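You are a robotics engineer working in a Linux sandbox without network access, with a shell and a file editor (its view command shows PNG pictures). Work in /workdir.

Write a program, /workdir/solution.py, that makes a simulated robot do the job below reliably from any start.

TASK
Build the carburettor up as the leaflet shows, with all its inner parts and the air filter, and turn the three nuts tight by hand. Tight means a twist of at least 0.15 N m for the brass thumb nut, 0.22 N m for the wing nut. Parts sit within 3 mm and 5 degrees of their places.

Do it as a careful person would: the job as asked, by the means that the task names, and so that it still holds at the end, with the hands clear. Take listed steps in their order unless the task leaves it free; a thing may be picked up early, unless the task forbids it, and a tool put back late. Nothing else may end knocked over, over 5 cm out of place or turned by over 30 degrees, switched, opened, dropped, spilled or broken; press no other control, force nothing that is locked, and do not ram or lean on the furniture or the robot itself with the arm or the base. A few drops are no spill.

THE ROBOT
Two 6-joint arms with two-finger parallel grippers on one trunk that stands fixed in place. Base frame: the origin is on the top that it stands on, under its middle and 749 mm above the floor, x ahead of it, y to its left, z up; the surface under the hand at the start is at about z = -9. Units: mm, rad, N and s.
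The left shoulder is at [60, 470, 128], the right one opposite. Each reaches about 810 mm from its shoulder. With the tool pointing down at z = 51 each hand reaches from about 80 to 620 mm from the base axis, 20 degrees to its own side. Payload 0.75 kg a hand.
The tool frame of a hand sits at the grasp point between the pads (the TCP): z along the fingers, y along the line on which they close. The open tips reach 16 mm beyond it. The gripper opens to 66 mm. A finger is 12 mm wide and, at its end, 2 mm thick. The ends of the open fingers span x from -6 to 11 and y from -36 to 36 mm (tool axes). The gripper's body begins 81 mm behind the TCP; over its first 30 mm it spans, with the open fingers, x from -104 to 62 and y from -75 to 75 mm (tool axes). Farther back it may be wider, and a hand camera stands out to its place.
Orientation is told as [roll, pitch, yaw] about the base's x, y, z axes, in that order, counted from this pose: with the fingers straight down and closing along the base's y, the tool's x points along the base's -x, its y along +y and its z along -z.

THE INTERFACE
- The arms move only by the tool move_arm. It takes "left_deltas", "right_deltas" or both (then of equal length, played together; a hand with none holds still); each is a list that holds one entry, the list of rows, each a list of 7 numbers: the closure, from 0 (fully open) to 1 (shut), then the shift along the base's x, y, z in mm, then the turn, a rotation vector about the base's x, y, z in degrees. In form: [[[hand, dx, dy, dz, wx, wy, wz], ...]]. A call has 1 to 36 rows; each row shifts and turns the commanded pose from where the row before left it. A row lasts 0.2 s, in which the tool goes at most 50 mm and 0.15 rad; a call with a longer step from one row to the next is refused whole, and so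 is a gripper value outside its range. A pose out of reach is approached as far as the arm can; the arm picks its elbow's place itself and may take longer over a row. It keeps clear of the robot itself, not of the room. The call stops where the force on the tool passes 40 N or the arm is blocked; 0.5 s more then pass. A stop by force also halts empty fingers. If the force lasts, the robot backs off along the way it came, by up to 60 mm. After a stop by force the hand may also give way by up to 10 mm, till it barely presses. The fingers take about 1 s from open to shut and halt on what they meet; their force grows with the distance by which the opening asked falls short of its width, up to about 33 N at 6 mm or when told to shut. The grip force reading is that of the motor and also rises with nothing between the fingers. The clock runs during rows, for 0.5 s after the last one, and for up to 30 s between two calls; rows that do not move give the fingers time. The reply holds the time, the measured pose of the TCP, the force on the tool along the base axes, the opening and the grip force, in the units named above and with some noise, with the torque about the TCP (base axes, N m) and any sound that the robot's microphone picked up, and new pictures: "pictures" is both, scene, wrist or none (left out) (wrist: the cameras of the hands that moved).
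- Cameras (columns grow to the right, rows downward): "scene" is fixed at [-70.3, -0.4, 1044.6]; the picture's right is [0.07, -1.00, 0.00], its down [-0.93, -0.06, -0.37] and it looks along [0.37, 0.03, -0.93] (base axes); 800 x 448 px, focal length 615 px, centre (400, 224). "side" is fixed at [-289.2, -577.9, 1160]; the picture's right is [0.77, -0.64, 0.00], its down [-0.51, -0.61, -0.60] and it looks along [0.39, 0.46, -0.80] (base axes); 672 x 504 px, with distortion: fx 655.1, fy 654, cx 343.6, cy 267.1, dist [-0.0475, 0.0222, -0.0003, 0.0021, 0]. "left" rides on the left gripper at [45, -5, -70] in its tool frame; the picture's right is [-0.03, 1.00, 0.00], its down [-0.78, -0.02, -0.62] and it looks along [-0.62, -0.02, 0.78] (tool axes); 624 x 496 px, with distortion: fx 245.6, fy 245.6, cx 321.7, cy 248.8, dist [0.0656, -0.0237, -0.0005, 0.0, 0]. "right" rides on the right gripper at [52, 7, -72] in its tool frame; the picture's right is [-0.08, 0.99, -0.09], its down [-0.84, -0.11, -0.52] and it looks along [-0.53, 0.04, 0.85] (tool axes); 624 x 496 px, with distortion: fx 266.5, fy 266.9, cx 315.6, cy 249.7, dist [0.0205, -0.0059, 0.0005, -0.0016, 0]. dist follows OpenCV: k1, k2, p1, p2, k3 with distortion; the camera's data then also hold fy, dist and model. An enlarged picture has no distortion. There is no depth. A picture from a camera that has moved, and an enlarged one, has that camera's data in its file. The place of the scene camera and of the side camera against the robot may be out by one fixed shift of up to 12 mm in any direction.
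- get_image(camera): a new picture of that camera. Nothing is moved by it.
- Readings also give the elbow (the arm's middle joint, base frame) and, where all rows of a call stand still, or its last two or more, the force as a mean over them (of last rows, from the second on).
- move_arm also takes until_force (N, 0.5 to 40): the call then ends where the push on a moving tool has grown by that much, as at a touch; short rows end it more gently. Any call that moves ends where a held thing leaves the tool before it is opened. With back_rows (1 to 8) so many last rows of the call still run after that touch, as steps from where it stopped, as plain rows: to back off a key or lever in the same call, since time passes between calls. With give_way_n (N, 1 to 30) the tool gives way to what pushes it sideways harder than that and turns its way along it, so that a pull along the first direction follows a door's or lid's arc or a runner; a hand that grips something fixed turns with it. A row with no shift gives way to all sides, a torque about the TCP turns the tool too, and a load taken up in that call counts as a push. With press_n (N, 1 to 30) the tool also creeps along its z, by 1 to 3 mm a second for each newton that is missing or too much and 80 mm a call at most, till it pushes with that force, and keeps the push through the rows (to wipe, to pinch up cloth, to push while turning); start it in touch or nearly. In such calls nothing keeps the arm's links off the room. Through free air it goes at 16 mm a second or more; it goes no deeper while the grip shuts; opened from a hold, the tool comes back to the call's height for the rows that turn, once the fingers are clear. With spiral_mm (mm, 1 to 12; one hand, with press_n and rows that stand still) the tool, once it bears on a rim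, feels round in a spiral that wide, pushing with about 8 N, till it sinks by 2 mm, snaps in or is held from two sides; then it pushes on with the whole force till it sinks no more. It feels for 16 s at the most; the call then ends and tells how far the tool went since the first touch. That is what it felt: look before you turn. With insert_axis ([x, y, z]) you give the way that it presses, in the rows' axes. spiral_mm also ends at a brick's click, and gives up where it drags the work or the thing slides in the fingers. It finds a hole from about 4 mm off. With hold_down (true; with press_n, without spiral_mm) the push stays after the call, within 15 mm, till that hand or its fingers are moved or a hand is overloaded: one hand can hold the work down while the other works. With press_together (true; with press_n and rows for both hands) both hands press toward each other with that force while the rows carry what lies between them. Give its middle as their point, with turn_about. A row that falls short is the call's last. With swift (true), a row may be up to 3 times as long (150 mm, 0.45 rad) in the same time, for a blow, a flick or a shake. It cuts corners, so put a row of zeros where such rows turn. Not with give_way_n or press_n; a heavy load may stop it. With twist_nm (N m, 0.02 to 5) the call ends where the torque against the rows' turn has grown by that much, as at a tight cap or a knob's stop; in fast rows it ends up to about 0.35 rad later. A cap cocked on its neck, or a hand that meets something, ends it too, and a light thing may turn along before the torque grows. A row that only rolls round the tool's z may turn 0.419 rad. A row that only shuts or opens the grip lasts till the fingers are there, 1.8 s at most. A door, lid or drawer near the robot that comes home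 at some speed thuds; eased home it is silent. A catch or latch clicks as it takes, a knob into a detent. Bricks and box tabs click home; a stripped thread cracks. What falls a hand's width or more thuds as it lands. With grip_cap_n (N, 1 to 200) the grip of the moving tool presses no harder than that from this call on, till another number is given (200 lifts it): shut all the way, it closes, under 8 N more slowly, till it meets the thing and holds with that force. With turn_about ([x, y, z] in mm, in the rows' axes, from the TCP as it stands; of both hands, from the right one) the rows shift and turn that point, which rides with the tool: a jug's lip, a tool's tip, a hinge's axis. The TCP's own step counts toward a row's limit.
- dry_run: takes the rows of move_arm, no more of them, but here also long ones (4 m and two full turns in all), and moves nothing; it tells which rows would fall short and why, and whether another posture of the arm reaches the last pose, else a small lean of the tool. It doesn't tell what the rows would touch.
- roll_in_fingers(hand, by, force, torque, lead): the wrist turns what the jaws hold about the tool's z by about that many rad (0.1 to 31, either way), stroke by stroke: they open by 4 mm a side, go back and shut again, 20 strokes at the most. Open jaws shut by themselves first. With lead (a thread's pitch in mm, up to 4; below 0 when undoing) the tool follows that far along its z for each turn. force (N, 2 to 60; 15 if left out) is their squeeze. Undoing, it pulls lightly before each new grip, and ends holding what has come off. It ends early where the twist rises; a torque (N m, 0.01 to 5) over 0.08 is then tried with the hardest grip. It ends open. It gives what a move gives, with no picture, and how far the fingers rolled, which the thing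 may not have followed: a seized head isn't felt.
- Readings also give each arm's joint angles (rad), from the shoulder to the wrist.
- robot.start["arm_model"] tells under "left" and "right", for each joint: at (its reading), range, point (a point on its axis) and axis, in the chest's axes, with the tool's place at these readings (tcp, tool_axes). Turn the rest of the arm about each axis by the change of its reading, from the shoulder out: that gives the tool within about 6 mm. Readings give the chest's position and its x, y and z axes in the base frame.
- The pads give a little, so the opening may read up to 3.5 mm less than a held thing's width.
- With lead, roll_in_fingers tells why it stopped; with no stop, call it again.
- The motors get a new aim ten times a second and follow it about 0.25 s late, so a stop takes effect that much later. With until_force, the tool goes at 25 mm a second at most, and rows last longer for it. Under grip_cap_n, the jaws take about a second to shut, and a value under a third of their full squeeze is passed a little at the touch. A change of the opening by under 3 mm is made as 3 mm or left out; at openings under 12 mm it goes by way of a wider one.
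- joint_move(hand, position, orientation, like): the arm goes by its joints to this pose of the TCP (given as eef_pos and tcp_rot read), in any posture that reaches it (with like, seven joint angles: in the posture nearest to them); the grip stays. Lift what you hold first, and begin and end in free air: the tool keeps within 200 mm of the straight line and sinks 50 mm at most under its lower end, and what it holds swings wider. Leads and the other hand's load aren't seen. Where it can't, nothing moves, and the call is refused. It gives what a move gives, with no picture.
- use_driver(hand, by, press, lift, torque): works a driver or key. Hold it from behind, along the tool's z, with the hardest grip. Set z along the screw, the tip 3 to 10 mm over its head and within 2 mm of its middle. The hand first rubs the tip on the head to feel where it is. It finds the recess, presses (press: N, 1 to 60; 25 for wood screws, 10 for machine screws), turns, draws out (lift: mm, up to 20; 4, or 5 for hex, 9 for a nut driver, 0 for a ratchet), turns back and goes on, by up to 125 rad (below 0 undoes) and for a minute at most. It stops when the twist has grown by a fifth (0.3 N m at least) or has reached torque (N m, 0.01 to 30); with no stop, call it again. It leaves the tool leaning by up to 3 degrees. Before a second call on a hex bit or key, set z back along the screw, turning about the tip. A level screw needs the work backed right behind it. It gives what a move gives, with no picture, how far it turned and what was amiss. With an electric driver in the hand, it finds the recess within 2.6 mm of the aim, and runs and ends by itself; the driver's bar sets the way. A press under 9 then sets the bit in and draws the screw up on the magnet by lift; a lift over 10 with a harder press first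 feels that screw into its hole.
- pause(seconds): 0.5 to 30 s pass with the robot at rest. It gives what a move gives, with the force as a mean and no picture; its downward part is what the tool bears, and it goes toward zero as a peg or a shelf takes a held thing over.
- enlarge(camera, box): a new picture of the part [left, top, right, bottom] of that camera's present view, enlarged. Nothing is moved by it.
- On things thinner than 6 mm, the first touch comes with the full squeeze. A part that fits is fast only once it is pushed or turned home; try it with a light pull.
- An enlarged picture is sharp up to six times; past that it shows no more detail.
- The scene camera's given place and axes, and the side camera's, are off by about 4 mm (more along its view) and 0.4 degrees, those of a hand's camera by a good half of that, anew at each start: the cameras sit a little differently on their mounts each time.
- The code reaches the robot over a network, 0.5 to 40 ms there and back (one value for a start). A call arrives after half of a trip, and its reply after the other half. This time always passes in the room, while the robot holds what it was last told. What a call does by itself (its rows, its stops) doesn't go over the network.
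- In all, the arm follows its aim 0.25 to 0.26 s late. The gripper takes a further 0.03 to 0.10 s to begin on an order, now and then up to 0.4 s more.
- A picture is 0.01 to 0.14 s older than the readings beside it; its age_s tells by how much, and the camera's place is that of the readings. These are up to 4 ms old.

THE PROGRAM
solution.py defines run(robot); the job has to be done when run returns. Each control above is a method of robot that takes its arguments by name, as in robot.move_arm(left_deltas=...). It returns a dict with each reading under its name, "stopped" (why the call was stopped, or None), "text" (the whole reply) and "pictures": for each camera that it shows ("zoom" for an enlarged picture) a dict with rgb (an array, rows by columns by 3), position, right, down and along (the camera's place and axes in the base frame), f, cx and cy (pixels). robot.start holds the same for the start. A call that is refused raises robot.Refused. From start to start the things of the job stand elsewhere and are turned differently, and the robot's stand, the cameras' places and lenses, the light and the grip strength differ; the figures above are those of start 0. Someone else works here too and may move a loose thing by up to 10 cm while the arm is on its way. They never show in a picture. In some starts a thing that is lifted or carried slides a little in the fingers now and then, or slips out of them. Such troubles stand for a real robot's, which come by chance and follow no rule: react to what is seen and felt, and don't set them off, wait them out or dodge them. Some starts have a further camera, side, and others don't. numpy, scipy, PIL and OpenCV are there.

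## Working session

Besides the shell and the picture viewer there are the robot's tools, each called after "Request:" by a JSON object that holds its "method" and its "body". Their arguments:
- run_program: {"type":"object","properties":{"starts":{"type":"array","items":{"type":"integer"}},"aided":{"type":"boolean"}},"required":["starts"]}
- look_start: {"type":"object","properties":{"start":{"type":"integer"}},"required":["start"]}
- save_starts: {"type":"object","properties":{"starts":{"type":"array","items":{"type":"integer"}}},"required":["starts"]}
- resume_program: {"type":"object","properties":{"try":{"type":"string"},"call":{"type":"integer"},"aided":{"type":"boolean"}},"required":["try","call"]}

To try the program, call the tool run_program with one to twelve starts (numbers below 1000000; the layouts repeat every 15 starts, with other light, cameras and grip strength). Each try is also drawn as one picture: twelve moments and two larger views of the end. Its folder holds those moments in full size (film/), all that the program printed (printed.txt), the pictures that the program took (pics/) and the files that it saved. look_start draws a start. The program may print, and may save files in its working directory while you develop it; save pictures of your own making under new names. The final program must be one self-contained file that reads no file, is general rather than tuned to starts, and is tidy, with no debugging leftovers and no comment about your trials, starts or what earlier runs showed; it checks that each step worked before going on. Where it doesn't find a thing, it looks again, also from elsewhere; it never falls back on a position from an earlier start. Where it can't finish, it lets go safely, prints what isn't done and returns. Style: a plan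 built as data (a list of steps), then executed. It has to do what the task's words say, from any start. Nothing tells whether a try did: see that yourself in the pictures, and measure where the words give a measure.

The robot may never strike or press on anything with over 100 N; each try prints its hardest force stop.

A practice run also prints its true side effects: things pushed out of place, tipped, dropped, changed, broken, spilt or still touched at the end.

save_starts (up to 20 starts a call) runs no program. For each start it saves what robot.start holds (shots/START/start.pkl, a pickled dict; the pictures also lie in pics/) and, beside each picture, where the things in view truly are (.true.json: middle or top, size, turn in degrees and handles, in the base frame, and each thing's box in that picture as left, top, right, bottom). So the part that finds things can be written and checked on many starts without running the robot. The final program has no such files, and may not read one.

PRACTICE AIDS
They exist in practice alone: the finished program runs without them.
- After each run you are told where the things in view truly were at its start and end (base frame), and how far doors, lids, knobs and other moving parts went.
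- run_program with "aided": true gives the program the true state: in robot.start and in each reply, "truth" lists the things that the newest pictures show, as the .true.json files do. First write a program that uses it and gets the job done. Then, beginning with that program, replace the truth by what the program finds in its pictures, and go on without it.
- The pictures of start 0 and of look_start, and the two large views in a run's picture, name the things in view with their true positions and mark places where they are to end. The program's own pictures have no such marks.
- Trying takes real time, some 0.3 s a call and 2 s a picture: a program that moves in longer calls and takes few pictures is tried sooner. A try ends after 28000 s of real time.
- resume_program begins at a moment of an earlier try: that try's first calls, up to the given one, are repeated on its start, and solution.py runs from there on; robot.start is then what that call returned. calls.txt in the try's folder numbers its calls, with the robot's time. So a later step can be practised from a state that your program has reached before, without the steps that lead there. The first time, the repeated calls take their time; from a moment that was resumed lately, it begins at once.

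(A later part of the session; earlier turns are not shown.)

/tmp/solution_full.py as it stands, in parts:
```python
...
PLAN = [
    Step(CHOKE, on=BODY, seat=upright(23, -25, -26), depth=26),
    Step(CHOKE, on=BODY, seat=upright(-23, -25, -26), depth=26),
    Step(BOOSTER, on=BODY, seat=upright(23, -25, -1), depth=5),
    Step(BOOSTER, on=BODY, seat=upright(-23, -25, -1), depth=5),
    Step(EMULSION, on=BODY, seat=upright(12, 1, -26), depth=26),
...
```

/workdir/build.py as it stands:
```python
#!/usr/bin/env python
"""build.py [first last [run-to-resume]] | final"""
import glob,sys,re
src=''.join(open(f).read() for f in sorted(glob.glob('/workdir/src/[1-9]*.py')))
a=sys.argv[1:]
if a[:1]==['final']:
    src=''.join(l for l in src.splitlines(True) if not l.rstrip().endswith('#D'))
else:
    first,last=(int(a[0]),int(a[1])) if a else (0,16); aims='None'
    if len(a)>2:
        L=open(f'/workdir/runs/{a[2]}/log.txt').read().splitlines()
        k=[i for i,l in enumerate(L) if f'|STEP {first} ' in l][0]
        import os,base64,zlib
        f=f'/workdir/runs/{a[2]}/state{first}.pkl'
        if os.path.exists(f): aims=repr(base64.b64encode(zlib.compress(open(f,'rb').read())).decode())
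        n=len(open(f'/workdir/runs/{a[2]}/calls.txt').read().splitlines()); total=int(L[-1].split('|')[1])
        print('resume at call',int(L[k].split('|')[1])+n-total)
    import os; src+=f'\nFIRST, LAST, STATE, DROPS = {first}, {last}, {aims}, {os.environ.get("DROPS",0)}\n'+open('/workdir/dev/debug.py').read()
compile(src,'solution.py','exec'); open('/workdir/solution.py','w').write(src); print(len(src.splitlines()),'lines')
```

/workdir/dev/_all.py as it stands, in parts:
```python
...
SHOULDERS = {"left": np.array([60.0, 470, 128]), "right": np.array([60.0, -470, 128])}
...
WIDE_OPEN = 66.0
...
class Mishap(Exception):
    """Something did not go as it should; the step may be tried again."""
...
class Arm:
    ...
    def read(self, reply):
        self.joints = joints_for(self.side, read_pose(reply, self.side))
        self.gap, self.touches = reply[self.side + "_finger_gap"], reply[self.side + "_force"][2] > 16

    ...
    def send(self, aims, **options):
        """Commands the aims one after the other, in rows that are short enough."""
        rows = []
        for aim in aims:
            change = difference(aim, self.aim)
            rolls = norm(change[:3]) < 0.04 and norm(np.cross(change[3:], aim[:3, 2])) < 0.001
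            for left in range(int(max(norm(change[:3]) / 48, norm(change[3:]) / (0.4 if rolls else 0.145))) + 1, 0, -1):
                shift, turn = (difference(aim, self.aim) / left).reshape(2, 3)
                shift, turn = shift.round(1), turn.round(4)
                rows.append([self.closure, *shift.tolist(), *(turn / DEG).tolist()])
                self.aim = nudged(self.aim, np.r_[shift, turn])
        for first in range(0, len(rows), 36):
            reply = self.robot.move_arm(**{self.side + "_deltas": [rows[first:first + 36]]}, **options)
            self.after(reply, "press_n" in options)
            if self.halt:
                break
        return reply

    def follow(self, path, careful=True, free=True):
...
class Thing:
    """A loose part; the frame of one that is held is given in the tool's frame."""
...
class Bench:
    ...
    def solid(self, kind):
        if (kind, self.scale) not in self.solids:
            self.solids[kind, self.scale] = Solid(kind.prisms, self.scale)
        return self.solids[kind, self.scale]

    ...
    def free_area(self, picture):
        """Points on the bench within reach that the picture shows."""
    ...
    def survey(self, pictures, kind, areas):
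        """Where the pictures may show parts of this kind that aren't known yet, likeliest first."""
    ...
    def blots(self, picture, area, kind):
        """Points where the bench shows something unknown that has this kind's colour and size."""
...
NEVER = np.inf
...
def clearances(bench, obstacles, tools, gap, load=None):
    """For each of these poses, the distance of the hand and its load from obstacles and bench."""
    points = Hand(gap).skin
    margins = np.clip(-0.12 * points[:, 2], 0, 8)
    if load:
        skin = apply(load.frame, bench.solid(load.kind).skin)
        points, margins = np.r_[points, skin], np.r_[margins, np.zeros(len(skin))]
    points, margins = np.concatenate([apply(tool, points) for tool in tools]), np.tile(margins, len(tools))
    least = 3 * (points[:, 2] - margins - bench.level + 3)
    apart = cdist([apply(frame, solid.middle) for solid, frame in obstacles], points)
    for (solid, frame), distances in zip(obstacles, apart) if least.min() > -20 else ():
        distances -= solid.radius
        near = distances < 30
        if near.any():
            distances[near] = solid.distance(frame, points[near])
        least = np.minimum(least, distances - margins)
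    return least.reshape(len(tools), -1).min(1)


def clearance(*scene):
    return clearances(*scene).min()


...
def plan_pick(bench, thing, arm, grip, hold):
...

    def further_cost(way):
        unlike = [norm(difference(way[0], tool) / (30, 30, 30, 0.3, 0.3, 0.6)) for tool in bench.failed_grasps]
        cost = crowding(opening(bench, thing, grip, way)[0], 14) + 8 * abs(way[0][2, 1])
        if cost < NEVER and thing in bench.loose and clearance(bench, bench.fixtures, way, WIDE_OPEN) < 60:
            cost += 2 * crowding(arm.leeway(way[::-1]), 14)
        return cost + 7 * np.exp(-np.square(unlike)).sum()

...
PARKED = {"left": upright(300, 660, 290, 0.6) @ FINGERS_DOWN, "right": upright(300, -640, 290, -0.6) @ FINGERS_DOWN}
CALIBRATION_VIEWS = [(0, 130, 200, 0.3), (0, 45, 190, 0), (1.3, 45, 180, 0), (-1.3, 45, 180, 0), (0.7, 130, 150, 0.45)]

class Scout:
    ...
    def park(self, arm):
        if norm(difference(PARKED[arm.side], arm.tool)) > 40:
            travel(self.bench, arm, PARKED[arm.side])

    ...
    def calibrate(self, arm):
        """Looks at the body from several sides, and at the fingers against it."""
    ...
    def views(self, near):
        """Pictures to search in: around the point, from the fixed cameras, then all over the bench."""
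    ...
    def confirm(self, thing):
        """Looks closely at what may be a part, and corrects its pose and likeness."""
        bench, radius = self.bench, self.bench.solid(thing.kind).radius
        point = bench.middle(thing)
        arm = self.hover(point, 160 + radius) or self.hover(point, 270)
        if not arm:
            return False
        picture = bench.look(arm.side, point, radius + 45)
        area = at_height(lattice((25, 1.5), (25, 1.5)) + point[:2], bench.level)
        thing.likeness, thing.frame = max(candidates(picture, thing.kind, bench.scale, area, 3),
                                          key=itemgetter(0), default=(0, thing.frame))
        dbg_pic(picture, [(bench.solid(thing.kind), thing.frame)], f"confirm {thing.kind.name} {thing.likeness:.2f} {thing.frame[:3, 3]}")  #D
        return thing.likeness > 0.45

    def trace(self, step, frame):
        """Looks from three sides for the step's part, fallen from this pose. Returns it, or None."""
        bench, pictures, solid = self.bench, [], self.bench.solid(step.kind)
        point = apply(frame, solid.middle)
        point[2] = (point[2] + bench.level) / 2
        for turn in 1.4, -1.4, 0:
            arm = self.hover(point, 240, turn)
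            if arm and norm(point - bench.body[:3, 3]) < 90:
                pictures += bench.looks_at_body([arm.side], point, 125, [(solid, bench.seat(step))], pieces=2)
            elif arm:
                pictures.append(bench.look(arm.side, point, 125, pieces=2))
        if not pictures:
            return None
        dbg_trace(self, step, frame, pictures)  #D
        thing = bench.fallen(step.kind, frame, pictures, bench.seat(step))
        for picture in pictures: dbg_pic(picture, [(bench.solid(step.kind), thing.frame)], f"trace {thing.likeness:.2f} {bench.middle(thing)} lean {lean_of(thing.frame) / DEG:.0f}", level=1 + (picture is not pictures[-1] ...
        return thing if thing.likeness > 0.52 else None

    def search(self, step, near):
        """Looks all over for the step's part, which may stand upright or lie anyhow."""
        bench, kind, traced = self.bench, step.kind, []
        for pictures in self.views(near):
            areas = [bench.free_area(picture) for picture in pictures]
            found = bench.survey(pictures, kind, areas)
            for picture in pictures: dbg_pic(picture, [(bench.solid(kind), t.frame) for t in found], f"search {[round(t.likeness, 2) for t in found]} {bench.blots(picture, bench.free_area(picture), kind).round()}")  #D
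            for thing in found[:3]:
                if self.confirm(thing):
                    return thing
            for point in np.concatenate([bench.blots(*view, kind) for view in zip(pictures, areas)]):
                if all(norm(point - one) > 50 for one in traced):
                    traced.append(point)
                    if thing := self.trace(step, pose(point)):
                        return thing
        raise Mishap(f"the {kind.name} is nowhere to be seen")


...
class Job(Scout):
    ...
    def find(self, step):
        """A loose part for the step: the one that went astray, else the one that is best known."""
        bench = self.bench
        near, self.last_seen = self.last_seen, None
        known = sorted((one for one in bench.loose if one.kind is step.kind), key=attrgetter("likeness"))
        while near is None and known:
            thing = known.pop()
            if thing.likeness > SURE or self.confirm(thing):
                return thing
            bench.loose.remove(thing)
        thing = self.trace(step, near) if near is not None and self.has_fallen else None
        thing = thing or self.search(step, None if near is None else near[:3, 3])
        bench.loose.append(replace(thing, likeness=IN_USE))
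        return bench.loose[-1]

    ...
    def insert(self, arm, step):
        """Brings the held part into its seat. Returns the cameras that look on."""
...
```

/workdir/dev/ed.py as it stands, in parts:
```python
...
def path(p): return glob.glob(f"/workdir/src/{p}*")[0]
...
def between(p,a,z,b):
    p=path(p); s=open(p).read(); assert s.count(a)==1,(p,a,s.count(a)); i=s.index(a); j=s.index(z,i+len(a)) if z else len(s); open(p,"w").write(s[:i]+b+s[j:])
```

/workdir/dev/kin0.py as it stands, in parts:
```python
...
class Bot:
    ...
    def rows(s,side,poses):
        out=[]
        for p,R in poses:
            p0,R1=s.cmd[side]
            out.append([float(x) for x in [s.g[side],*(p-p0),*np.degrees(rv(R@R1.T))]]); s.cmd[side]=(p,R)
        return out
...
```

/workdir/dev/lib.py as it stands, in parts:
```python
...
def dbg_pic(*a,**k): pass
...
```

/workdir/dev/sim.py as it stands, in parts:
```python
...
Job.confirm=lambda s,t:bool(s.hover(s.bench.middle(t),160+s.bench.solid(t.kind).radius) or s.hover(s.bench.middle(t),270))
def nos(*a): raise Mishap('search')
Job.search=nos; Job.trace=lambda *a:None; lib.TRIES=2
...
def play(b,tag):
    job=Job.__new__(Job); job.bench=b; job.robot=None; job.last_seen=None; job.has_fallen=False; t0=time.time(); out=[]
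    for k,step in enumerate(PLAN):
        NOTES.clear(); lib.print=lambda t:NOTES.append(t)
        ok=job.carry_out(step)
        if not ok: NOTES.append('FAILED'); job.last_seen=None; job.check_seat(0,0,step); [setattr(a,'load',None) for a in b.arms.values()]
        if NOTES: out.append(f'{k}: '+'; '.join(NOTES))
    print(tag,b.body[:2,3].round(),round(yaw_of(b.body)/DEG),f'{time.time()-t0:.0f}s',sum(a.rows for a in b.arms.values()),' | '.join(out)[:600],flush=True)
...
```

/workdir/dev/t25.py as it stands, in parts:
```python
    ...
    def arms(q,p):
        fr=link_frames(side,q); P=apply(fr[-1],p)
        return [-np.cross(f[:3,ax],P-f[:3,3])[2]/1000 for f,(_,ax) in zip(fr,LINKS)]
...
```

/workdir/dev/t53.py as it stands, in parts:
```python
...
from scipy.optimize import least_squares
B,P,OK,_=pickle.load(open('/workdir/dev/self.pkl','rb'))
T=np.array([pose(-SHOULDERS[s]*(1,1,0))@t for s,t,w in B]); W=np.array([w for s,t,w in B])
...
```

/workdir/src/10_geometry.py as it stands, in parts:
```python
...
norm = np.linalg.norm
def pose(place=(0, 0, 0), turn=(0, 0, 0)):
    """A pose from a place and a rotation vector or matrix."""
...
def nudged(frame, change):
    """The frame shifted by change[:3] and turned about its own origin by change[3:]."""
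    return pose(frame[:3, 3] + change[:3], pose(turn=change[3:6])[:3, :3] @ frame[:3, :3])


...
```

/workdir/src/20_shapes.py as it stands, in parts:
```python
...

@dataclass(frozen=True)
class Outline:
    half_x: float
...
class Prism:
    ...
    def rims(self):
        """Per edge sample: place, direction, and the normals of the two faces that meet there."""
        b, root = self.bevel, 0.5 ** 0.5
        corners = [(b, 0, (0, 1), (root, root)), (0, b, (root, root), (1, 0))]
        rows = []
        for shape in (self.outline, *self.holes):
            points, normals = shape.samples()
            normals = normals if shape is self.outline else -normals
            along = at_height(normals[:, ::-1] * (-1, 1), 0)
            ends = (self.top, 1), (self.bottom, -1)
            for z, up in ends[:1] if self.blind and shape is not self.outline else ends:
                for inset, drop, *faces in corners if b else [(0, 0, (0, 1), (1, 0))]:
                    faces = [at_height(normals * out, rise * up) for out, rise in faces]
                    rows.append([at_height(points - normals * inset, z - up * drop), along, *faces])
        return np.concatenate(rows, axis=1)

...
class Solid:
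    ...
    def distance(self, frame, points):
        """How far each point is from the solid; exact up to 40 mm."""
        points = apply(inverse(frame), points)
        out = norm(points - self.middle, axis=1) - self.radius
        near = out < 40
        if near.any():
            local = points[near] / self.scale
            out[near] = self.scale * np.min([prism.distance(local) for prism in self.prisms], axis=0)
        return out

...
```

```bash
cd /workdir && python - <<'E'
import sys; sys.path.insert(0,'/workdir/dev'); from ed import *
sub('50','''            reply = self.robot.move_arm(**{self.side + "_deltas": [rows[first:first + 36]]}, **options)
''','''            try:
                reply = self.robot.move_arm(**{self.side + "_deltas": [rows[first:first + 36]]}, **options)
            except self.robot.Refused as refusal:
                self.aim = starts[first]
                raise Mishap(f"a move of the {self.side} arm was refused ({refusal})") from refusal
''')
sub('50',"        rows = []\n        for aim in aims:","        rows, starts = [], []\n        for aim in aims:")
sub('50',"                self.aim = nudged(self.aim, np.r_[shift, turn])","                starts.append(self.aim)\n                self.aim = nudged(self.aim, np.r_[shift, turn])")
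sub('75','''fallen from this pose. Returns it, or None."""''','''fallen from this pose. Returns the likeliest find."""''')
sub('75',"        if not pictures:\n            return None\n        dbg_trace","        if not pictures:\n            return Thing(step.kind, frame, 0.0)\n        dbg_trace")
sub('75',"        return thing if thing.likeness > 0.52 else None","        return thing")
between('75',"    def search(self","        raise Mishap(f\"the {kind.name} is nowhere",'''    def search(self, step, frame, fallen):
        """Looks for the step's part, last seen at this pose if at all. It may stand upright or lie anyhow."""
        bench, kind, points = self.bench, step.kind, []
        finds = [self.trace(step, frame) if fallen else Thing(kind, frame, 0.0)]
        for pictures in self.views(None if frame is None else frame[:3, 3]) if finds[0].likeness < TRACED else ():
            areas = [bench.free_area(picture) for picture in pictures]
            found = bench.survey(pictures, kind, areas)
            for picture in pictures: dbg_pic(picture, [(bench.solid(kind), t.frame) for t in found], f"search {[round(t.likeness, 2) for t in found]} {bench.blots(picture, bench.free_area(picture), kind).round()}")  #D
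            for thing in found[:3]:
                if self.confirm(thing):
                    return thing
            for point in np.concatenate([bench.blots(*view, kind) for view in zip(pictures, areas)]):
                if all(norm(point - one) > 50 for one in points):
                    points.append(point)
                    finds.append(self.trace(step, pose(point)))
                    if finds[-1].likeness >= TRACED:
                        return finds[-1]
        thing = max(finds, key=attrgetter("likeness"))
        if thing.likeness > 0.38:
            return thing
''')
sub('75','''CALIBRATION_VIEWS =''','''TRACED = 0.52
CALIBRATION_VIEWS =''')
sub('80','''        thing = self.trace(step, near) if near is not None and self.has_fallen else None
        thing = thing or self.search(step, None if near is None else near[:3, 3])
''','''        thing = self.search(step, near, fallen=near is not None and self.has_fallen)
''')
E
cat tm.py | head -20; python tm.py 023_start107 2>&1 | tail -20 | cut -c1-200; ./lg 023_start107 1 | grep -E "STEP|END" | awk '{printf "%s ", $0}' | sed 's/STEP//g' | cut -c1-900
```

```text
#!/usr/bin/env python
import sys,os,re
for run in sys.argv[1:]:
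    L=open(f'runs/{run}/log.txt').read().splitlines(); out=[]; prev=None
    for l in L:
        m=re.search(r'\|(\d+)\|STEP (\d+) .* t=(\d+)',l) ; e=re.search(r'\|(\d+)\|END t=(\d+)',l)
        if m or e:
            t=os.path.getmtime(f'runs/{run}/state{m[2]}.pkl' if m else f'runs/{run}/log.txt'); sim=int(m[3] if m else e[2])
            if prev: out.append(f'{prev[0]}:{t-prev[1]:.0f}/{sim-prev[2]}')
            prev=(m and m[2],t,sim)
    print(run,' '.join(out))
023_start107 0:43/66 1:41/53 2:70/87 3:88/106 4:57/70 5:41/51 6:57/69 7:124/140 8:61/73 9:98/103 10:65/55 11:108/108 12:245/219 13:326/268 14:114/88 15:141/105 16:1851/318
54| 0 choke tube t=72 cpu=40 83| 1 choke tube t=138 cpu=44 122| 2 booster venturi t=191 cpu=47 185| 3 booster venturi t=278 cpu=52 257| 4 emulsion tube t=384 cpu=59 305| 5 emulsion tube t=454 cpu=64 340| 6 pump spring t=505 cpu=69 381| 7 pump plunger t=574 cpu=78 472| 8 fuel strainer t=714 cpu=91 518| 9 float t=787 cpu=98 582| 10 gasket t=890 cpu=108 617| 11 top cover t=945 cpu=116 679| 12 thumb nut t=1053 cpu=129 807| 13 thumb nut t=1272 cpu=153 955| 14 filter element t=1540 cpu=194 1005| 15 filter lid t=1628 cpu=208 1064| 16 wing nut t=1733 cpu=230 1237|END t=2051 cpu=280 
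```

```bash
cd /workdir && sed -i 's/^def nos(\*a)/def nos(*a,**k)/' dev/sim.py && ./build.py 0 15 && (nohup python dev/sim.py $(for i in $(seq 1 30); do echo r$i; done) > /tmp/r.txt 2>&1 &) ; sleep 1
```

```text
2457 lines
```

Request:
{"method": "run_program", "body": {"starts": [128,129,130,131,132,133,134,125], "aided": true}}

```text
start 128: the program ran to its end; ended at 1862 s after 2626 calls; force stops 0; side effects: none; picture: runs/027_start128/film.png
truly, at the start (base frame, mm): brass emulsion tube middle [213.0, 313.0, 14.0], turned -90.0 degrees; brass emulsion tube middle [213.0, 279.0, 14.0], turned -90.0 degrees; pump spring middle [214.0, 243.0, 4.0], turned -90.0 degrees; pump plunger middle [214.0, 207.0, 6.0], turned -90.0 degrees; fuel strainer middle [92.0, 273.0, 10.0], turned -121.0 degrees; grey choke tube middle [370.0, 113.0, 7.0], turned -69.0 degrees; grey choke tube middle [168.0, 152.0, 7.0], turned -71.0 degrees; booster venturi middle [268.0, 340.0, 0.0], turned -89.0 degrees; booster venturi middle [298.0, 427.0, 0.0], turned -88.0 degrees; brass float middle [398.0, 217.0, 7.0], turned -60.0 degrees; green gasket middle [240.0, -125.0, 4.0], turned -90.0 degrees; top cover middle [198.0, -305.0, 29.0], turned -56.0 degrees; filter element middle [410.0, 362.0, 11.0], turned -125.0 degrees; filter lid middle [433.0, -88.0, 1.0], turned -83.0 degrees; brass thumb nut middle [335.0, -178.0, 2.0], turned -82.0 degrees; brass thumb nut middle [364.0, -217.0, 2.0], turned -70.0 degrees
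truly, at the end (base frame, mm): brass emulsion tube middle [269.0, 72.0, 54.0], turned -122.0 degrees; brass emulsion tube middle [269.0, 49.0, 54.0], turned 87.0 degrees; pump spring middle [260.0, 10.0, 44.0], turned 133.0 degrees; pump plunger middle [260.0, 11.0, 61.0], turned -90.0 degrees; fuel strainer middle [260.0, 112.0, 53.0], turned -167.0 degrees; grey choke tube middle [244.0, 82.0, 50.0], turned -2.0 degrees; grey choke tube middle [244.0, 39.0, 50.0], turned -42.0 degrees; booster venturi middle [244.0, 39.0, 67.0], turned 27.0 degrees; booster venturi middle [244.0, 83.0, 67.0], turned 150.0 degrees; brass float middle [296.0, 60.0, 51.0], turned -89.0 degrees; green gasket middle [268.0, 60.0, 62.0], turned -90.0 degrees; top cover middle [250.0, 61.0, 98.0], turned -90.0 degrees; filter element middle [244.0, 61.0, 96.0], turned -146.0 degrees; filter lid middle [244.0, 61.0, 119.0], turned -36.0 degrees; brass thumb nut middle [301.0, 7.0, 83.0], turned -95.0 degrees; brass thumb nut middle [300.0, 115.0, 83.0], turned 143.0 degrees
Trouble: the booster venturi is not where it was.
Trouble: the booster venturi is not where it was.
Trouble: the emulsion tube is not where it was.
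Trouble: the emulsion tube is not where it was.
Trouble: the pump spring is not where it was.
Trouble: the fuel strainer is not where it was.
Trouble: the float is not where it was.
Trouble: the thumb nut is not where it was.
Trouble: the filter element is not where it was.

start 129: the program ran to its end; ended at 904 s after 990 calls; force stops 0; side effects: none; picture: runs/027_start129/film.png
truly, at the start (base frame, mm): brass emulsion tube middle [257.0, 283.0, 20.0], turned -96.0 degrees; brass emulsion tube middle [254.0, 248.0, 20.0], turned -96.0 degrees; pump spring middle [249.0, 211.0, 10.0], turned -96.0 degrees; pump plunger middle [245.0, 174.0, 12.0], turned -96.0 degrees; fuel strainer middle [249.0, 394.0, 16.0], turned -62.0 degrees; grey choke tube middle [392.0, 45.0, 13.0], turned -86.0 degrees; grey choke tube middle [306.0, 151.0, 13.0], turned -112.0 degrees; booster venturi middle [324.0, 257.0, 6.0], turned -87.0 degrees; booster venturi middle [339.0, 391.0, 6.0], turned -92.0 degrees; brass float middle [417.0, 150.0, 13.0], turned -70.0 degrees; green gasket middle [200.0, -154.0, 10.0], turned -99.0 degrees; top cover middle [219.0, -353.0, 35.0], turned -74.0 degrees; filter element middle [424.0, 271.0, 17.0], turned -97.0 degrees; filter lid middle [370.0, -166.0, 7.0], turned -89.0 degrees; brass thumb nut middle [406.0, -285.0, 8.0], turned -104.0 degrees; brass thumb nut middle [471.0, -279.0, 8.0], turned -104.0 degrees
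truly, at the end (base frame, mm): brass emulsion tube middle [285.0, 35.0, 61.0], turned 177.0 degrees; brass emulsion tube middle [282.0, 12.0, 61.0], turned 161.0 degrees; pump spring middle [249.0, 211.0, 10.0], turned -96.0 degrees; pump plunger middle [245.0, 174.0, 12.0], turned -96.0 degrees; fuel strainer middle [249.0, 394.0, 16.0], turned -62.0 degrees; grey choke tube middle [260.0, 49.0, 58.0], turned -79.0 degrees; grey choke tube middle [256.0, 4.0, 58.0], turned -30.0 degrees; booster venturi middle [260.0, 49.0, 75.0], turned 144.0 degrees; booster venturi middle [256.0, 3.0, 75.0], turned -97.0 degrees; brass float middle [417.0, 150.0, 13.0], turned -70.0 degrees; green gasket middle [200.0, -154.0, 10.0], turned -99.0 degrees; top cover middle [219.0, -353.0, 35.0], turned -74.0 degrees; filter element middle [508.0, 303.0, 17.0], turned -96.0 degrees; filter lid middle [370.0, -166.0, 7.0], turned -89.0 degrees; brass thumb nut middle [406.0, -285.0, 8.0], turned -104.0 degrees; brass thumb nut middle [471.0, -279.0, 8.0], turned -104.0 degrees
Trouble: the fingers missed the emulsion tube.
Trouble: the fingers missed the pump spring.
Trouble: no hand can bring the pump spring to its seat.
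Trouble: no hand can bring the pump spring to its seat.
Not done: pump spring, pump plunger, fuel strainer, float, gasket, top cover, thumb nut, thumb nut, filter element, filter lid, wing nut.

start 130: the program ran to its end; ended at 1771 s after 2514 calls; force stops 0; side effects: none; picture: runs/027_start130/film.png
truly, at the start (base frame, mm): brass emulsion tube middle [184.0, 343.0, 13.0], turned -86.0 degrees; brass emulsion tube middle [186.0, 308.0, 13.0], turned -86.0 degrees; pump spring middle [188.0, 271.0, 2.0], turned -86.0 degrees; pump plunger middle [191.0, 234.0, 5.0], turned -86.0 degrees; fuel strainer middle [50.0, 327.0, 8.0], turned -96.0 degrees; grey choke tube middle [267.0, 229.0, 5.0], turned -101.0 degrees; grey choke tube middle [388.0, 220.0, 5.0], turned -92.0 degrees; booster venturi middle [262.0, 308.0, -2.0], turned -86.0 degrees; booster venturi middle [271.0, 361.0, -2.0], turned -82.0 degrees; brass float middle [328.0, 265.0, 6.0], turned -101.0 degrees; green gasket middle [236.0, -94.0, 2.0], turned -86.0 degrees; top cover middle [208.0, -297.0, 28.0], turned -69.0 degrees; filter element middle [380.0, 396.0, 9.0], turned -75.0 degrees; filter lid middle [372.0, -70.0, -1.0], turned -83.0 degrees; brass thumb nut middle [313.0, -220.0, 0.0], turned -83.0 degrees; brass thumb nut middle [470.0, -122.0, 0.0], turned -104.0 degrees
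truly, at the end (base frame, mm): brass emulsion tube middle [254.0, 104.0, 54.0], turned -43.0 degrees; brass emulsion tube middle [255.0, 81.0, 54.0], turned -164.0 degrees; pump spring middle [248.0, 40.0, 43.0], turned -46.0 degrees; pump plunger middle [249.0, 41.0, 61.0], turned -73.0 degrees; fuel strainer middle [241.0, 144.0, 53.0], turned -109.0 degrees; grey choke tube middle [231.0, 68.0, 50.0], turned -64.0 degrees; grey choke tube middle [228.0, 114.0, 50.0], turned -57.0 degrees; booster venturi middle [228.0, 114.0, 67.0], turned -86.0 degrees; booster venturi middle [231.0, 68.0, 67.0], turned -86.0 degrees; brass float middle [283.0, 94.0, 51.0], turned -87.0 degrees; green gasket middle [254.0, 93.0, 62.0], turned -86.0 degrees; top cover middle [236.0, 91.0, 99.0], turned -86.0 degrees; filter element middle [380.0, 396.0, 9.0], turned -75.0 degrees; filter lid middle [372.0, -70.0, -1.0], turned -83.0 degrees; brass thumb nut middle [352.0, 31.0, 0.0], turned -4.0 degrees; brass thumb nut middle [470.0, -122.0, 0.0], turned -104.0 degrees
Trouble: no hand can bring the thumb nut to its seat.
Trouble: no hand can bring the thumb nut to its seat.
Trouble: no hand can bring the thumb nut to its seat.
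Not done: thumb nut, thumb nut, filter element, filter lid, wing nut.

start 131: the program ran to its end; ended at 722 s after 1330 calls; force stops 0; side effects: none; picture: runs/027_start131/film.png
truly, at the start (base frame, mm): brass emulsion tube middle [193.0, 238.0, 15.0], turned -84.0 degrees; brass emulsion tube middle [196.0, 204.0, 15.0], turned -84.0 degrees; pump spring middle [200.0, 167.0, 5.0], turned -84.0 degrees; pump plunger middle [204.0, 130.0, 7.0], turned -84.0 degrees; fuel strainer middle [93.0, 240.0, 11.0], turned -52.0 degrees; grey choke tube middle [401.0, 11.0, 8.0], turned -75.0 degrees; grey choke tube middle [251.0, 164.0, 8.0], turned -80.0 degrees; booster venturi middle [274.0, 243.0, 1.0], turned -79.0 degrees; booster venturi middle [229.0, 315.0, 1.0], turned -94.0 degrees; brass float middle [365.0, 111.0, 8.0], turned -96.0 degrees; green gasket middle [263.0, -196.0, 5.0], turned -84.0 degrees; top cover middle [247.0, -377.0, 30.0], turned -118.0 degrees; filter element middle [387.0, 259.0, 12.0], turned -92.0 degrees; filter lid middle [444.0, -144.0, 2.0], turned -80.0 degrees; brass thumb nut middle [415.0, -251.0, 2.0], turned -66.0 degrees; brass thumb nut middle [419.0, -334.0, 2.0], turned -52.0 degrees
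truly, at the end (base frame, mm): brass emulsion tube middle [275.0, -21.0, 56.0], turned -163.0 degrees; brass emulsion tube middle [198.0, 216.0, 8.0], turned -19.0 degrees; pump spring middle [200.0, 167.0, 5.0], turned -84.0 degrees; pump plunger middle [204.0, 130.0, 7.0], turned -84.0 degrees; fuel strainer middle [93.0, 240.0, 11.0], turned -52.0 degrees; grey choke tube middle [251.0, -34.0, 53.0], turned -100.0 degrees; grey choke tube middle [246.0, 11.0, 53.0], turned -54.0 degrees; booster venturi middle [247.0, 10.0, 70.0], turned -84.0 degrees; booster venturi middle [250.0, -34.0, 70.0], turned -84.0 degrees; brass float middle [365.0, 111.0, 8.0], turned -96.0 degrees; green gasket middle [263.0, -196.0, 5.0], turned -84.0 degrees; top cover middle [247.0, -377.0, 30.0], turned -118.0 degrees; filter element middle [387.0, 259.0, 12.0], turned -92.0 degrees; filter lid middle [444.0, -144.0, 2.0], turned -80.0 degrees; brass thumb nut middle [415.0, -251.0, 2.0], turned -66.0 degrees; brass thumb nut middle [419.0, -334.0, 2.0], turned -52.0 degrees
Trouble: the fingers missed the choke tube.
Trouble: the fingers missed the emulsion tube.
Trouble: the emulsion tube is not where it was.
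Trouble: the fingers missed the emulsion tube.
Trouble: the fingers missed the emulsion tube.
Not done: emulsion tube, pump spring, pump plunger, fuel strainer, float, gasket, top cover, thumb nut, thumb nut, filter element, filter lid, wing nut.

start 132: the program ran to its end; ended at 1950 s after 1739 calls; force stops 0; side effects: none; picture: runs/027_start132/film.png
truly, at the start (base frame, mm): brass emulsion tube middle [240.0, 294.0, 15.0], turned -97.0 degrees; brass emulsion tube middle [237.0, 260.0, 15.0], turned -97.0 degrees; pump spring middle [232.0, 225.0, 5.0], turned -97.0 degrees; pump plunger middle [228.0, 189.0, 8.0], turned -97.0 degrees; fuel strainer middle [240.0, 377.0, 11.0], turned -76.0 degrees; grey choke tube middle [317.0, 162.0, 8.0], turned -96.0 degrees; grey choke tube middle [287.0, 222.0, 8.0], turned -95.0 degrees; booster venturi middle [186.0, 346.0, 1.0], turned -111.0 degrees; booster venturi middle [311.0, 305.0, 1.0], turned -86.0 degrees; brass float middle [439.0, 72.0, 9.0], turned -99.0 degrees; green gasket middle [214.0, -144.0, 6.0], turned -97.0 degrees; top cover middle [178.0, -309.0, 30.0], turned -81.0 degrees; filter element middle [404.0, 278.0, 12.0], turned -93.0 degrees; filter lid middle [351.0, -134.0, 2.0], turned -93.0 degrees; brass thumb nut middle [374.0, -232.0, 3.0], turned -108.0 degrees; brass thumb nut middle [474.0, -201.0, 3.0], turned -69.0 degrees
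truly, at the end (base frame, mm): brass emulsion tube middle [264.0, 25.0, 55.0], turned -148.0 degrees; brass emulsion tube middle [267.0, 48.0, 55.0], turned -120.0 degrees; pump spring middle [252.0, -13.0, 65.0], turned -43.0 degrees; pump plunger middle [228.0, 189.0, 8.0], turned -97.0 degrees; fuel strainer middle [240.0, 377.0, 11.0], turned -76.0 degrees; grey choke tube middle [243.0, 61.0, 52.0], turned -73.0 degrees; grey choke tube middle [239.0, 18.0, 52.0], turned -45.0 degrees; booster venturi middle [238.0, 18.0, 68.0], turned 143.0 degrees; booster venturi middle [243.0, 61.0, 68.0], turned 144.0 degrees; brass float middle [439.0, 72.0, 9.0], turned -99.0 degrees; green gasket middle [214.0, -144.0, 6.0], turned -97.0 degrees; top cover middle [178.0, -309.0, 30.0], turned -81.0 degrees; filter element middle [404.0, 278.0, 12.0], turned -93.0 degrees; filter lid middle [351.0, -134.0, 2.0], turned -93.0 degrees; brass thumb nut middle [374.0, -232.0, 3.0], turned -108.0 degrees; brass thumb nut middle [474.0, -201.0, 3.0], turned -69.0 degrees
Trouble: the booster venturi is not where it was.
Trouble: the emulsion tube is not where it was.
Trouble: the emulsion tube is not where it was.
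Trouble: the pump spring is not seen in its seat.
Trouble: the pump spring is not where it was.
Trouble: no hand can bring the pump spring to its seat.
Not done: pump spring, pump plunger, fuel strainer, float, gasket, top cover, thumb nut, thumb nut, filter element, filter lid, wing nut.

start 133: the program ran to its end; ended at 832 s after 1149 calls; force stops 0; side effects: none; picture: runs/027_start133/film.png
truly, at the start (base frame, mm): brass emulsion tube middle [240.0, 201.0, 18.0], turned -92.0 degrees; brass emulsion tube middle [238.0, 166.0, 18.0], turned -92.0 degrees; pump spring middle [237.0, 129.0, 8.0], turned -92.0 degrees; pump plunger middle [235.0, 92.0, 10.0], turned -92.0 degrees; fuel strainer middle [289.0, 322.0, 14.0], turned -107.0 degrees; grey choke tube middle [398.0, -16.0, 11.0], turned -82.0 degrees; grey choke tube middle [320.0, 136.0, 11.0], turned -91.0 degrees; booster venturi middle [181.0, 221.0, 3.0], turned -63.0 degrees; booster venturi middle [314.0, 268.0, 3.0], turned -119.0 degrees; brass float middle [424.0, 69.0, 11.0], turned -123.0 degrees; green gasket middle [245.0, -239.0, 8.0], turned -92.0 degrees; top cover middle [247.0, -410.0, 33.0], turned -98.0 degrees; filter element middle [419.0, 197.0, 15.0], turned -98.0 degrees; filter lid middle [426.0, -153.0, 4.0], turned -93.0 degrees; brass thumb nut middle [369.0, -352.0, 5.0], turned -110.0 degrees; brass thumb nut middle [435.0, -305.0, 5.0], turned -64.0 degrees
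truly, at the end (base frame, mm): brass emulsion tube middle [284.0, -44.0, 59.0], turned 129.0 degrees; brass emulsion tube middle [283.0, -67.0, 59.0], turned 99.0 degrees; pump spring middle [272.0, -105.0, 69.0], turned 120.0 degrees; pump plunger middle [235.0, 92.0, 10.0], turned -92.0 degrees; fuel strainer middle [289.0, 322.0, 14.0], turned -107.0 degrees; grey choke tube middle [259.0, -32.0, 56.0], turned -123.0 degrees; grey choke tube middle [257.0, -77.0, 56.0], turned -100.0 degrees; booster venturi middle [259.0, -32.0, 73.0], turned -93.0 degrees; booster venturi middle [257.0, -76.0, 73.0], turned 140.0 degrees; brass float middle [424.0, 69.0, 11.0], turned -123.0 degrees; green gasket middle [245.0, -239.0, 8.0], turned -92.0 degrees; top cover middle [247.0, -410.0, 33.0], turned -98.0 degrees; filter element middle [419.0, 197.0, 15.0], turned -98.0 degrees; filter lid middle [426.0, -153.0, 4.0], turned -93.0 degrees; brass thumb nut middle [369.0, -352.0, 5.0], turned -110.0 degrees; brass thumb nut middle [435.0, -305.0, 5.0], turned -64.0 degrees
Trouble: the pump spring is not where it was.
Trouble: the left arm did not get there (out of reach).
Trouble: the pump spring is not seen in its seat.
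Not done: pump spring, pump plunger, fuel strainer, float, gasket, top cover, thumb nut, thumb nut, filter element, filter lid, wing nut.

start 134: the program ran to its end; ended at 131 s after 282 calls; force stops 0; side effects: none; picture: runs/027_start134/film.png
truly, at the start (base frame, mm): brass emulsion tube middle [271.0, 396.0, 16.0], turned -129.0 degrees; brass emulsion tube middle [249.0, 369.0, 16.0], turned -129.0 degrees; pump spring middle [226.0, 340.0, 6.0], turned -129.0 degrees; pump plunger middle [203.0, 311.0, 9.0], turned -129.0 degrees; fuel strainer middle [176.0, 443.0, 12.0], turned -156.0 degrees; grey choke tube middle [131.0, 267.0, 9.0], turned -152.0 degrees; grey choke tube middle [285.0, 276.0, 9.0], turned -125.0 degrees; booster venturi middle [355.0, 350.0, 2.0], turned -148.0 degrees; booster venturi middle [407.0, 404.0, 2.0], turned -94.0 degrees; brass float middle [309.0, 195.0, 9.0], turned -151.0 degrees; green gasket middle [-75.0, 126.0, -5.0], turned -136.0 degrees; top cover middle [-91.0, -108.0, 31.0], turned -137.0 degrees; filter element middle [458.0, 253.0, 13.0], turned -129.0 degrees; filter lid middle [166.0, -24.0, 3.0], turned -98.0 degrees; brass thumb nut middle [163.0, -176.0, 4.0], turned -136.0 degrees; brass thumb nut middle [89.0, -175.0, 4.0], turned -124.0 degrees
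truly, at the end (base frame, mm): brass emulsion tube middle [271.0, 396.0, 16.0], turned -129.0 degrees; brass emulsion tube middle [249.0, 369.0, 16.0], turned -129.0 degrees; pump spring middle [226.0, 340.0, 6.0], turned -129.0 degrees; pump plunger middle [203.0, 311.0, 9.0], turned -129.0 degrees; fuel strainer middle [176.0, 443.0, 12.0], turned -156.0 degrees; grey choke tube middle [131.0, 267.0, 9.0], turned -152.0 degrees; grey choke tube middle [285.0, 276.0, 9.0], turned -125.0 degrees; booster venturi middle [355.0, 350.0, 2.0], turned -148.0 degrees; booster venturi middle [407.0, 404.0, 2.0], turned -94.0 degrees; brass float middle [309.0, 195.0, 9.0], turned -151.0 degrees; green gasket middle [-75.0, 126.0, -5.0], turned -136.0 degrees; top cover middle [-91.0, -108.0, 31.0], turned -137.0 degrees; filter element middle [458.0, 253.0, 13.0], turned -129.0 degrees; filter lid middle [166.0, -24.0, 3.0], turned -98.0 degrees; brass thumb nut middle [163.0, -176.0, 4.0], turned -136.0 degrees; brass thumb nut middle [89.0, -175.0, 4.0], turned -124.0 degrees
Trouble: the choke tube is not where it was.
Trouble: the choke tube is not where it was.
Trouble: the choke tube is not where it was.
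Not done: choke tube, choke tube, booster venturi, booster venturi, emulsion tube, emulsion tube, pump spring, pump plunger, fuel strainer, float, gasket, top cover, thumb nut, thumb nut, filter element, filter lid, wing nut.

start 125: the program ran to its end; ended at 212 s after 230 calls; force stops 0; side effects: none; picture: runs/027_start125/film.png
truly, at the start (base frame, mm): brass emulsion tube middle [257.0, 306.0, 20.0], turned -97.0 degrees; brass emulsion tube middle [253.0, 273.0, 20.0], turned -97.0 degrees; pump spring middle [249.0, 237.0, 10.0], turned -97.0 degrees; pump plunger middle [244.0, 202.0, 12.0], turned -97.0 degrees; fuel strainer middle [148.0, 377.0, 15.0], turned -124.0 degrees; grey choke tube middle [379.0, 66.0, 13.0], turned -69.0 degrees; grey choke tube middle [301.0, 188.0, 13.0], turned -82.0 degrees; booster venturi middle [310.0, 328.0, 6.0], turned -97.0 degrees; booster venturi middle [190.0, 352.0, 6.0], turned -100.0 degrees; brass float middle [402.0, 159.0, 13.0], turned -76.0 degrees; green gasket middle [227.0, -131.0, 10.0], turned -99.0 degrees; top cover middle [199.0, -334.0, 34.0], turned -80.0 degrees; filter element middle [411.0, 278.0, 16.0], turned -97.0 degrees; filter lid middle [370.0, -124.0, 6.0], turned -99.0 degrees; brass thumb nut middle [418.0, -222.0, 7.0], turned -83.0 degrees; brass thumb nut middle [337.0, -317.0, 7.0], turned -117.0 degrees
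truly, at the end (base frame, mm): brass emulsion tube middle [257.0, 306.0, 20.0], turned -97.0 degrees; brass emulsion tube middle [253.0, 273.0, 20.0], turned -97.0 degrees; pump spring middle [249.0, 237.0, 10.0], turned -97.0 degrees; pump plunger middle [244.0, 202.0, 12.0], turned -97.0 degrees; fuel strainer middle [148.0, 377.0, 15.0], turned -124.0 degrees; grey choke tube middle [379.0, 66.0, 13.0], turned -69.0 degrees; grey choke tube middle [251.0, 30.0, 76.0], turned 150.0 degrees; booster venturi middle [310.0, 328.0, 6.0], turned -97.0 degrees; booster venturi middle [190.0, 352.0, 6.0], turned -100.0 degrees; brass float middle [402.0, 159.0, 13.0], turned -76.0 degrees; green gasket middle [227.0, -131.0, 10.0], turned -99.0 degrees; top cover middle [199.0, -334.0, 34.0], turned -80.0 degrees; filter element middle [411.0, 278.0, 16.0], turned -97.0 degrees; filter lid middle [370.0, -124.0, 6.0], turned -99.0 degrees; brass thumb nut middle [418.0, -222.0, 7.0], turned -83.0 degrees; brass thumb nut middle [337.0, -317.0, 7.0], turned -117.0 degrees
Trouble: the choke tube is not where it was.
Trouble: something is in the way of the left hand.
Trouble: the choke tube is not seen in its seat.
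Not done: choke tube, choke tube, booster venturi, booster venturi, emulsion tube, emulsion tube, pump spring, pump plunger, fuel strainer, float, gasket, top cover, thumb nut, thumb nut, filter element, filter lid, wing nut.
```

```bash
cd /workdir; for s in 125 128 129 130 131 132 133 134; do echo "== $s"; ./lg 027_start$s 1 -1 -1 | grep -E "calibrated|surprise|fingers" | cut -c1-150; ./lg 027_start$s 1 0 5 | grep -E "inspect" | head -5| cut -c1-110; done
```

```text
== 125
28|calibrated [273.93 45.61 55.53] -97.16 scale 94.00 level -10.27 2 [0. 0. 0. 0. 0. 0.] [0. 0. 0. 0. 0. 0.]
96|  pic 5 inspect choke tube 0.39 [ 7.83 3.49 -1.3 -0.81 0.11 -4.48]
148|  pic 8 inspect choke tube 0.57 [ 0.65 1.32 2.92 0.66 -0.78 -1.22]
151|  pic 9 inspect choke tube 0.66 [-0.13 -0.26 1.62 2.12 0.65 4.97]
== 128
28|calibrated [283.76 51.6 61.45] -89.64 scale 94.90 level -4.98 2 [0. 0. 0. 0. 0. 0.] [0. 0. 0. 0. 0. 0.]
144|  pic 5 inspect choke tube 0.71 [-12.39 6.59 -1.47 -3.36 0.08 -17.31]
147|  pic 6 inspect choke tube 0.70 [-1.77 -0.88 -0.09 -0.21 -0.1 -0.98]
225|  pic 23 inspect choke tube 0.61 [-13.53 9.39 -1.33 -1.6 0.7 -6.25]
228|  pic 24 inspect choke tube 0.66 [-1.12 -0.6 -0.48 -0.67 1.08 1.14]
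266|  pic 45 inspect booster venturi 0.36 [-13.39 8.83 2.8 0.6 0.62 0.17]
== 129
28|calibrated [288.11 18.58 78.14] -96.42 scale 97.00 level 10.24 2 [0. 0. 0. 0. 0. 0.] [0. 0. 0. 0. 0. 0.]
105|  pic 5 inspect choke tube 0.65 [-7.31 1.52 -6.65 0.68 0.67 -0.58]
109|  pic 6 inspect choke tube 0.68 [-0.3 0.47 -0.61 0.12 0.01 0.2 ]
173|  pic 23 inspect choke tube 0.41 [-5.51 5.05 -4.13 -0.03 -0.42 -2.88]
176|  pic 24 inspect choke tube 0.46 [-0.44 2.3 -1.9 1.17 -0.47 -0.8 ]
234|  pic 57 inspect booster venturi 0.71 [-6.12 7.04 -6.72 1.11 0.6 -1.09]
== 130
28|calibrated [254.62 101.84 66.29] -86.20 scale 96.40 level -1.19 2 [0. 0. 0. 0. 0. 0.] [0. 0. 0. 0. 0. 0.]
92|  pic 5 inspect choke tube 0.66 [ 0.99 -3.02 -5.01 -1.46 0.91 8.92]
95|  pic 6 inspect choke tube 0.64 [ 0.25 -0.95 -1.18 -0.04 0.06 0.45]
136|  pic 23 inspect choke tube 0.69 [ 4.28 -9.12 -3.84 -2.86 0.85 -0.54]
139|  pic 24 inspect choke tube 0.67 [ 0.03 -0.01 -1.14 0.15 0.03 0.06]
213|  pic 65 inspect booster venturi 0.68 [ 4.62 -6.68 -6.24 0.59 0.75 0.77]
== 131
28|calibrated [281.49 -11.94 73.33] -83.90 scale 96.90 level 5.50 2 [0. 0. 0. 0. 0. 0.] [0. 0. 0. 0. 0. 0.]
52|  pic 5 inspect choke tube 0.42 [-10.95 10.88 -4.63 0.65 1.79 21.17]
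55|  pic 6 inspect choke tube 0.49 [ 1.84 1.68 -2.64 -1.42 -0.54 2.62]
144|  pic 12 inspect choke tube 0.75 [ 0.96 -3.06 2.59 1.59 -0.48 -2.65]
147|  pic 13 inspect choke tube 0.71 [ 0.8 -0.26 -0.67 0.66 0.66 5.07]
282|  pic 34 inspect choke tube 0.44 [ -2.73 3.73 -5.7 -0.13 -1.55 -16.86]
== 132
28|calibrated [271.36 47.3 58.8 ] -96.59 scale 94.60 level -7.42 2 [0. 0. 0. 0. 0. 0.] [0. 0. 0. 0. 0. 0.]
108|  pic 5 inspect choke tube 0.70 [ 0.25 -5.16 0.46 0.37 -0.07 1.79]
111|  pic 6 inspect choke tube 0.68 [-1.76 -2.66 -0.16 -0.14 0.04 -0.39]
187|  pic 20 inspect choke tube 0.71 [ 1.6 -1.85 0.94 -0.6 -0.06 -0.65]
190|  pic 21 inspect choke tube 0.71 [ 0.05 0. -0.58 0.01 0.01 0.05]
223|  pic 34 inspect booster venturi 0.76 [ -4.95 -11.69 2.74 0.29 0.07 1.98]
== 133
28|calibrated [293.1 -58.05 72.62] -92.22 scale 96.60 level 5.00 2 [0. 0. 0. 0. 0. 0.] [0. 0. 0. 0. 0. 0.]
62|  pic 5 inspect choke tube 0.46 [-5.28 10.84 -5.59 0.75 -1.79 -1.97]
65|  pic 6 inspect choke tube 0.45 [-2.58 -2.17 -2.17 0.46 -0.43 1.63]
132|  pic 23 inspect choke tube 0.77 [-4.94 -0.01 -3.73 -0.67 1.46 2.51]
135|  pic 24 inspect choke tube 0.75 [ 0.06 0.14 -0.67 0. 0.03 0.14]
186|  pic 45 inspect booster venturi 0.74 [-7.29 3.96 -6.41 -0.95 0.05 0.53]
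== 134
28|calibrated [147.91 165.93 70.55] -128.68 scale 96.10 level 3.28 2 [0. 0. 0. 0. 0. 0.] [0. 0. 0. 0. 0. 0.]
117|  pic 5 inspect choke tube 0.10 [ 5.07 -12.42 0.18 -0.44 0.1 -4.24]
184|  pic 8 inspect choke tube 0.69 [ 0.39 -10.65 2.17 0.41 -0.86 2.5 ]
187|  pic 9 inspect choke tube 0.30 [-3.11 -1.3 -1.06 -0.05 -0.12 -2.46]
278|  pic 15 inspect choke tube 0.68 [-5.99 -6.75 -4.03 1.37 -0.74 15.2 ]
281|  pic 16 inspect choke tube 0.31 [-2.31 -3.16 -0.68 0.41 -1.01 -7.99]
```

```bash
cd /workdir && python - <<'E'
import sys; sys.path.insert(0,'/workdir/dev'); from ed import *
sub('20','exact up to 40 mm.','exact up to NEAR.')
sub('20','        near = out < 40','        near = out < NEAR')
sub('20','@dataclass\nclass Solid:','NEAR = 50.0\n\n\n@dataclass\nclass Solid:')
sub('70',"near = distances < 30","near = distances < NEAR")
sub('70',"        if cost < NEVER and thing in bench.loose and clearance(bench, bench.fixtures, way, WIDE_OPEN) < 60:","        if cost < NEVER and thing in bench.loose and close_to_robot:")
sub('70',"""
    def further_cost(way):
        unlike""","""    close_to_robot = norm((thing.frame[:3, 3] - SHOULDERS[arm.side])[:2]) < 200 or norm(thing.frame[:2, 3]) < 140

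    def further_cost(way):
        unlike""")
s=open('dev/sim.py').read()
s=s.replace("    for k,step in enumerate(PLAN):","    n=[]; b.look_at_body=lambda c,*a,**k:n.append(c[0]); b.look_at_fingers=lambda a:1\n    for a in b.arms.values(): job.calibrate(a); job.park(a)\n    out.append(''.join(n))\n    for k,step in enumerate(PLAN):")
open('dev/sim.py','w').write(s)
E
sed 's/ | 1[23]: plan thumb nut inf; put down at \[[^]]*\] lean 0.0 hand [0-9.]*//g' /tmp/r.txt | grep -E "FAILED|Trouble|travel|Error" | cut -c1-420; ./lg 027_start130 1 12 12 | grep -vE "inspect" | head -12 | cut -c1-130; ./lg 027_start132 1 6 6 | sed -n 2,22p | cut -c1-120
```

```text
1067|STEP 12 thumb nut t=1119 cpu=150
1112|  plan thumb nut inf
1115|  plan thumb nut 0.01 right [ 0.81 0.23 0.43 -0. 0.91 0.02] tilt 0.30
1125|  shut 18.20 of 18.91
1126|  put down at [145.04 -44.64 23.09] lean 0.00 hand 0.17
1205|  plan thumb nut inf
1274|  plan thumb nut 1.35 right [ 1.47 0.28 0.41 -0.35 0.62 0.87] tilt 20.00
1286|  shut 17.00 of 18.91
1287|  put down at [356.25 25.92 24.01] lean 0.00 hand 20.21
1337|  plan thumb nut inf
1364|  plan thumb nut 0.86 right [ 0.93 0.77 -0.45 0.33 1.07 -1.1 ] tilt 20.00
1373|  shut 17.00 of 18.91
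823|  plan pump spring 10.24 left [-0.91 0.04 0.71 -0.02 0.79 0.53] tilt 2.05
825|  pic 132 inspect pump spring 0.65 [ -7.96 -12.03 0.12 0.04 -0.39 3.07]
828|  pic 133 inspect pump spring 0.75 [-0.28 -2.02 -1.15 -0.66 0.21 -4.38]
832|  shut 13.10 of 14.69
838|  surprise left 32.88
839|  line up [ -1.46 1.95 -15.29 1.71 0.01 0. ] support 0.80
847|  line up [-0.57 2.4 1.56 1.81 1.11 0. ] support 0.76
854|  line up [ 0.01 0.63 0.81 0.47 -0.6 0. ] support 0.73
858|  line up [-0.17 0.51 0.17 0.19 -0.2 0. ] support 0.75
859|  down to 16.65 left [-1.68 0.55 -1.91 0.15 0.52 0.08]
860|  down to 13.50 left [-1.75 0.18 -2.65 0.18 0.42 0.05]
862|  height 17.55 enough 16.50 0.78
865|  line up [ 2.32 -1.76 -2.2 -2.1 0.67 0. ] support 0.62
871|  line up [ 2.01 -1.78 -1.63 -2.04 0.12 0. ] support 0.62
878|  line up [ 1.51 -1.59 -0.07 -0.87 -2.1 0. ] support 0.54
885|  line up [-15.49 13.09 13.52 8.93 19.15 0. ] support 0.53
893|  line up [-2.22 1.94 0.97 1.4 -2.28 0. ] support 0.51
900|  line up [ 0.82 -1.48 2.84 -0.86 0.09 0. ] support 0.47
907|  line up [ 0.76 0.04 -0.75 0.75 -1.2 0. ] support 0.48
908|  down to 16.70 left [ 0.2 0.93 -0.28 0.16 -0.07 0.11]
909|  down to 10.50 left [-1.24 -0.91 1.98 0.08 0.05 0.18]
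```

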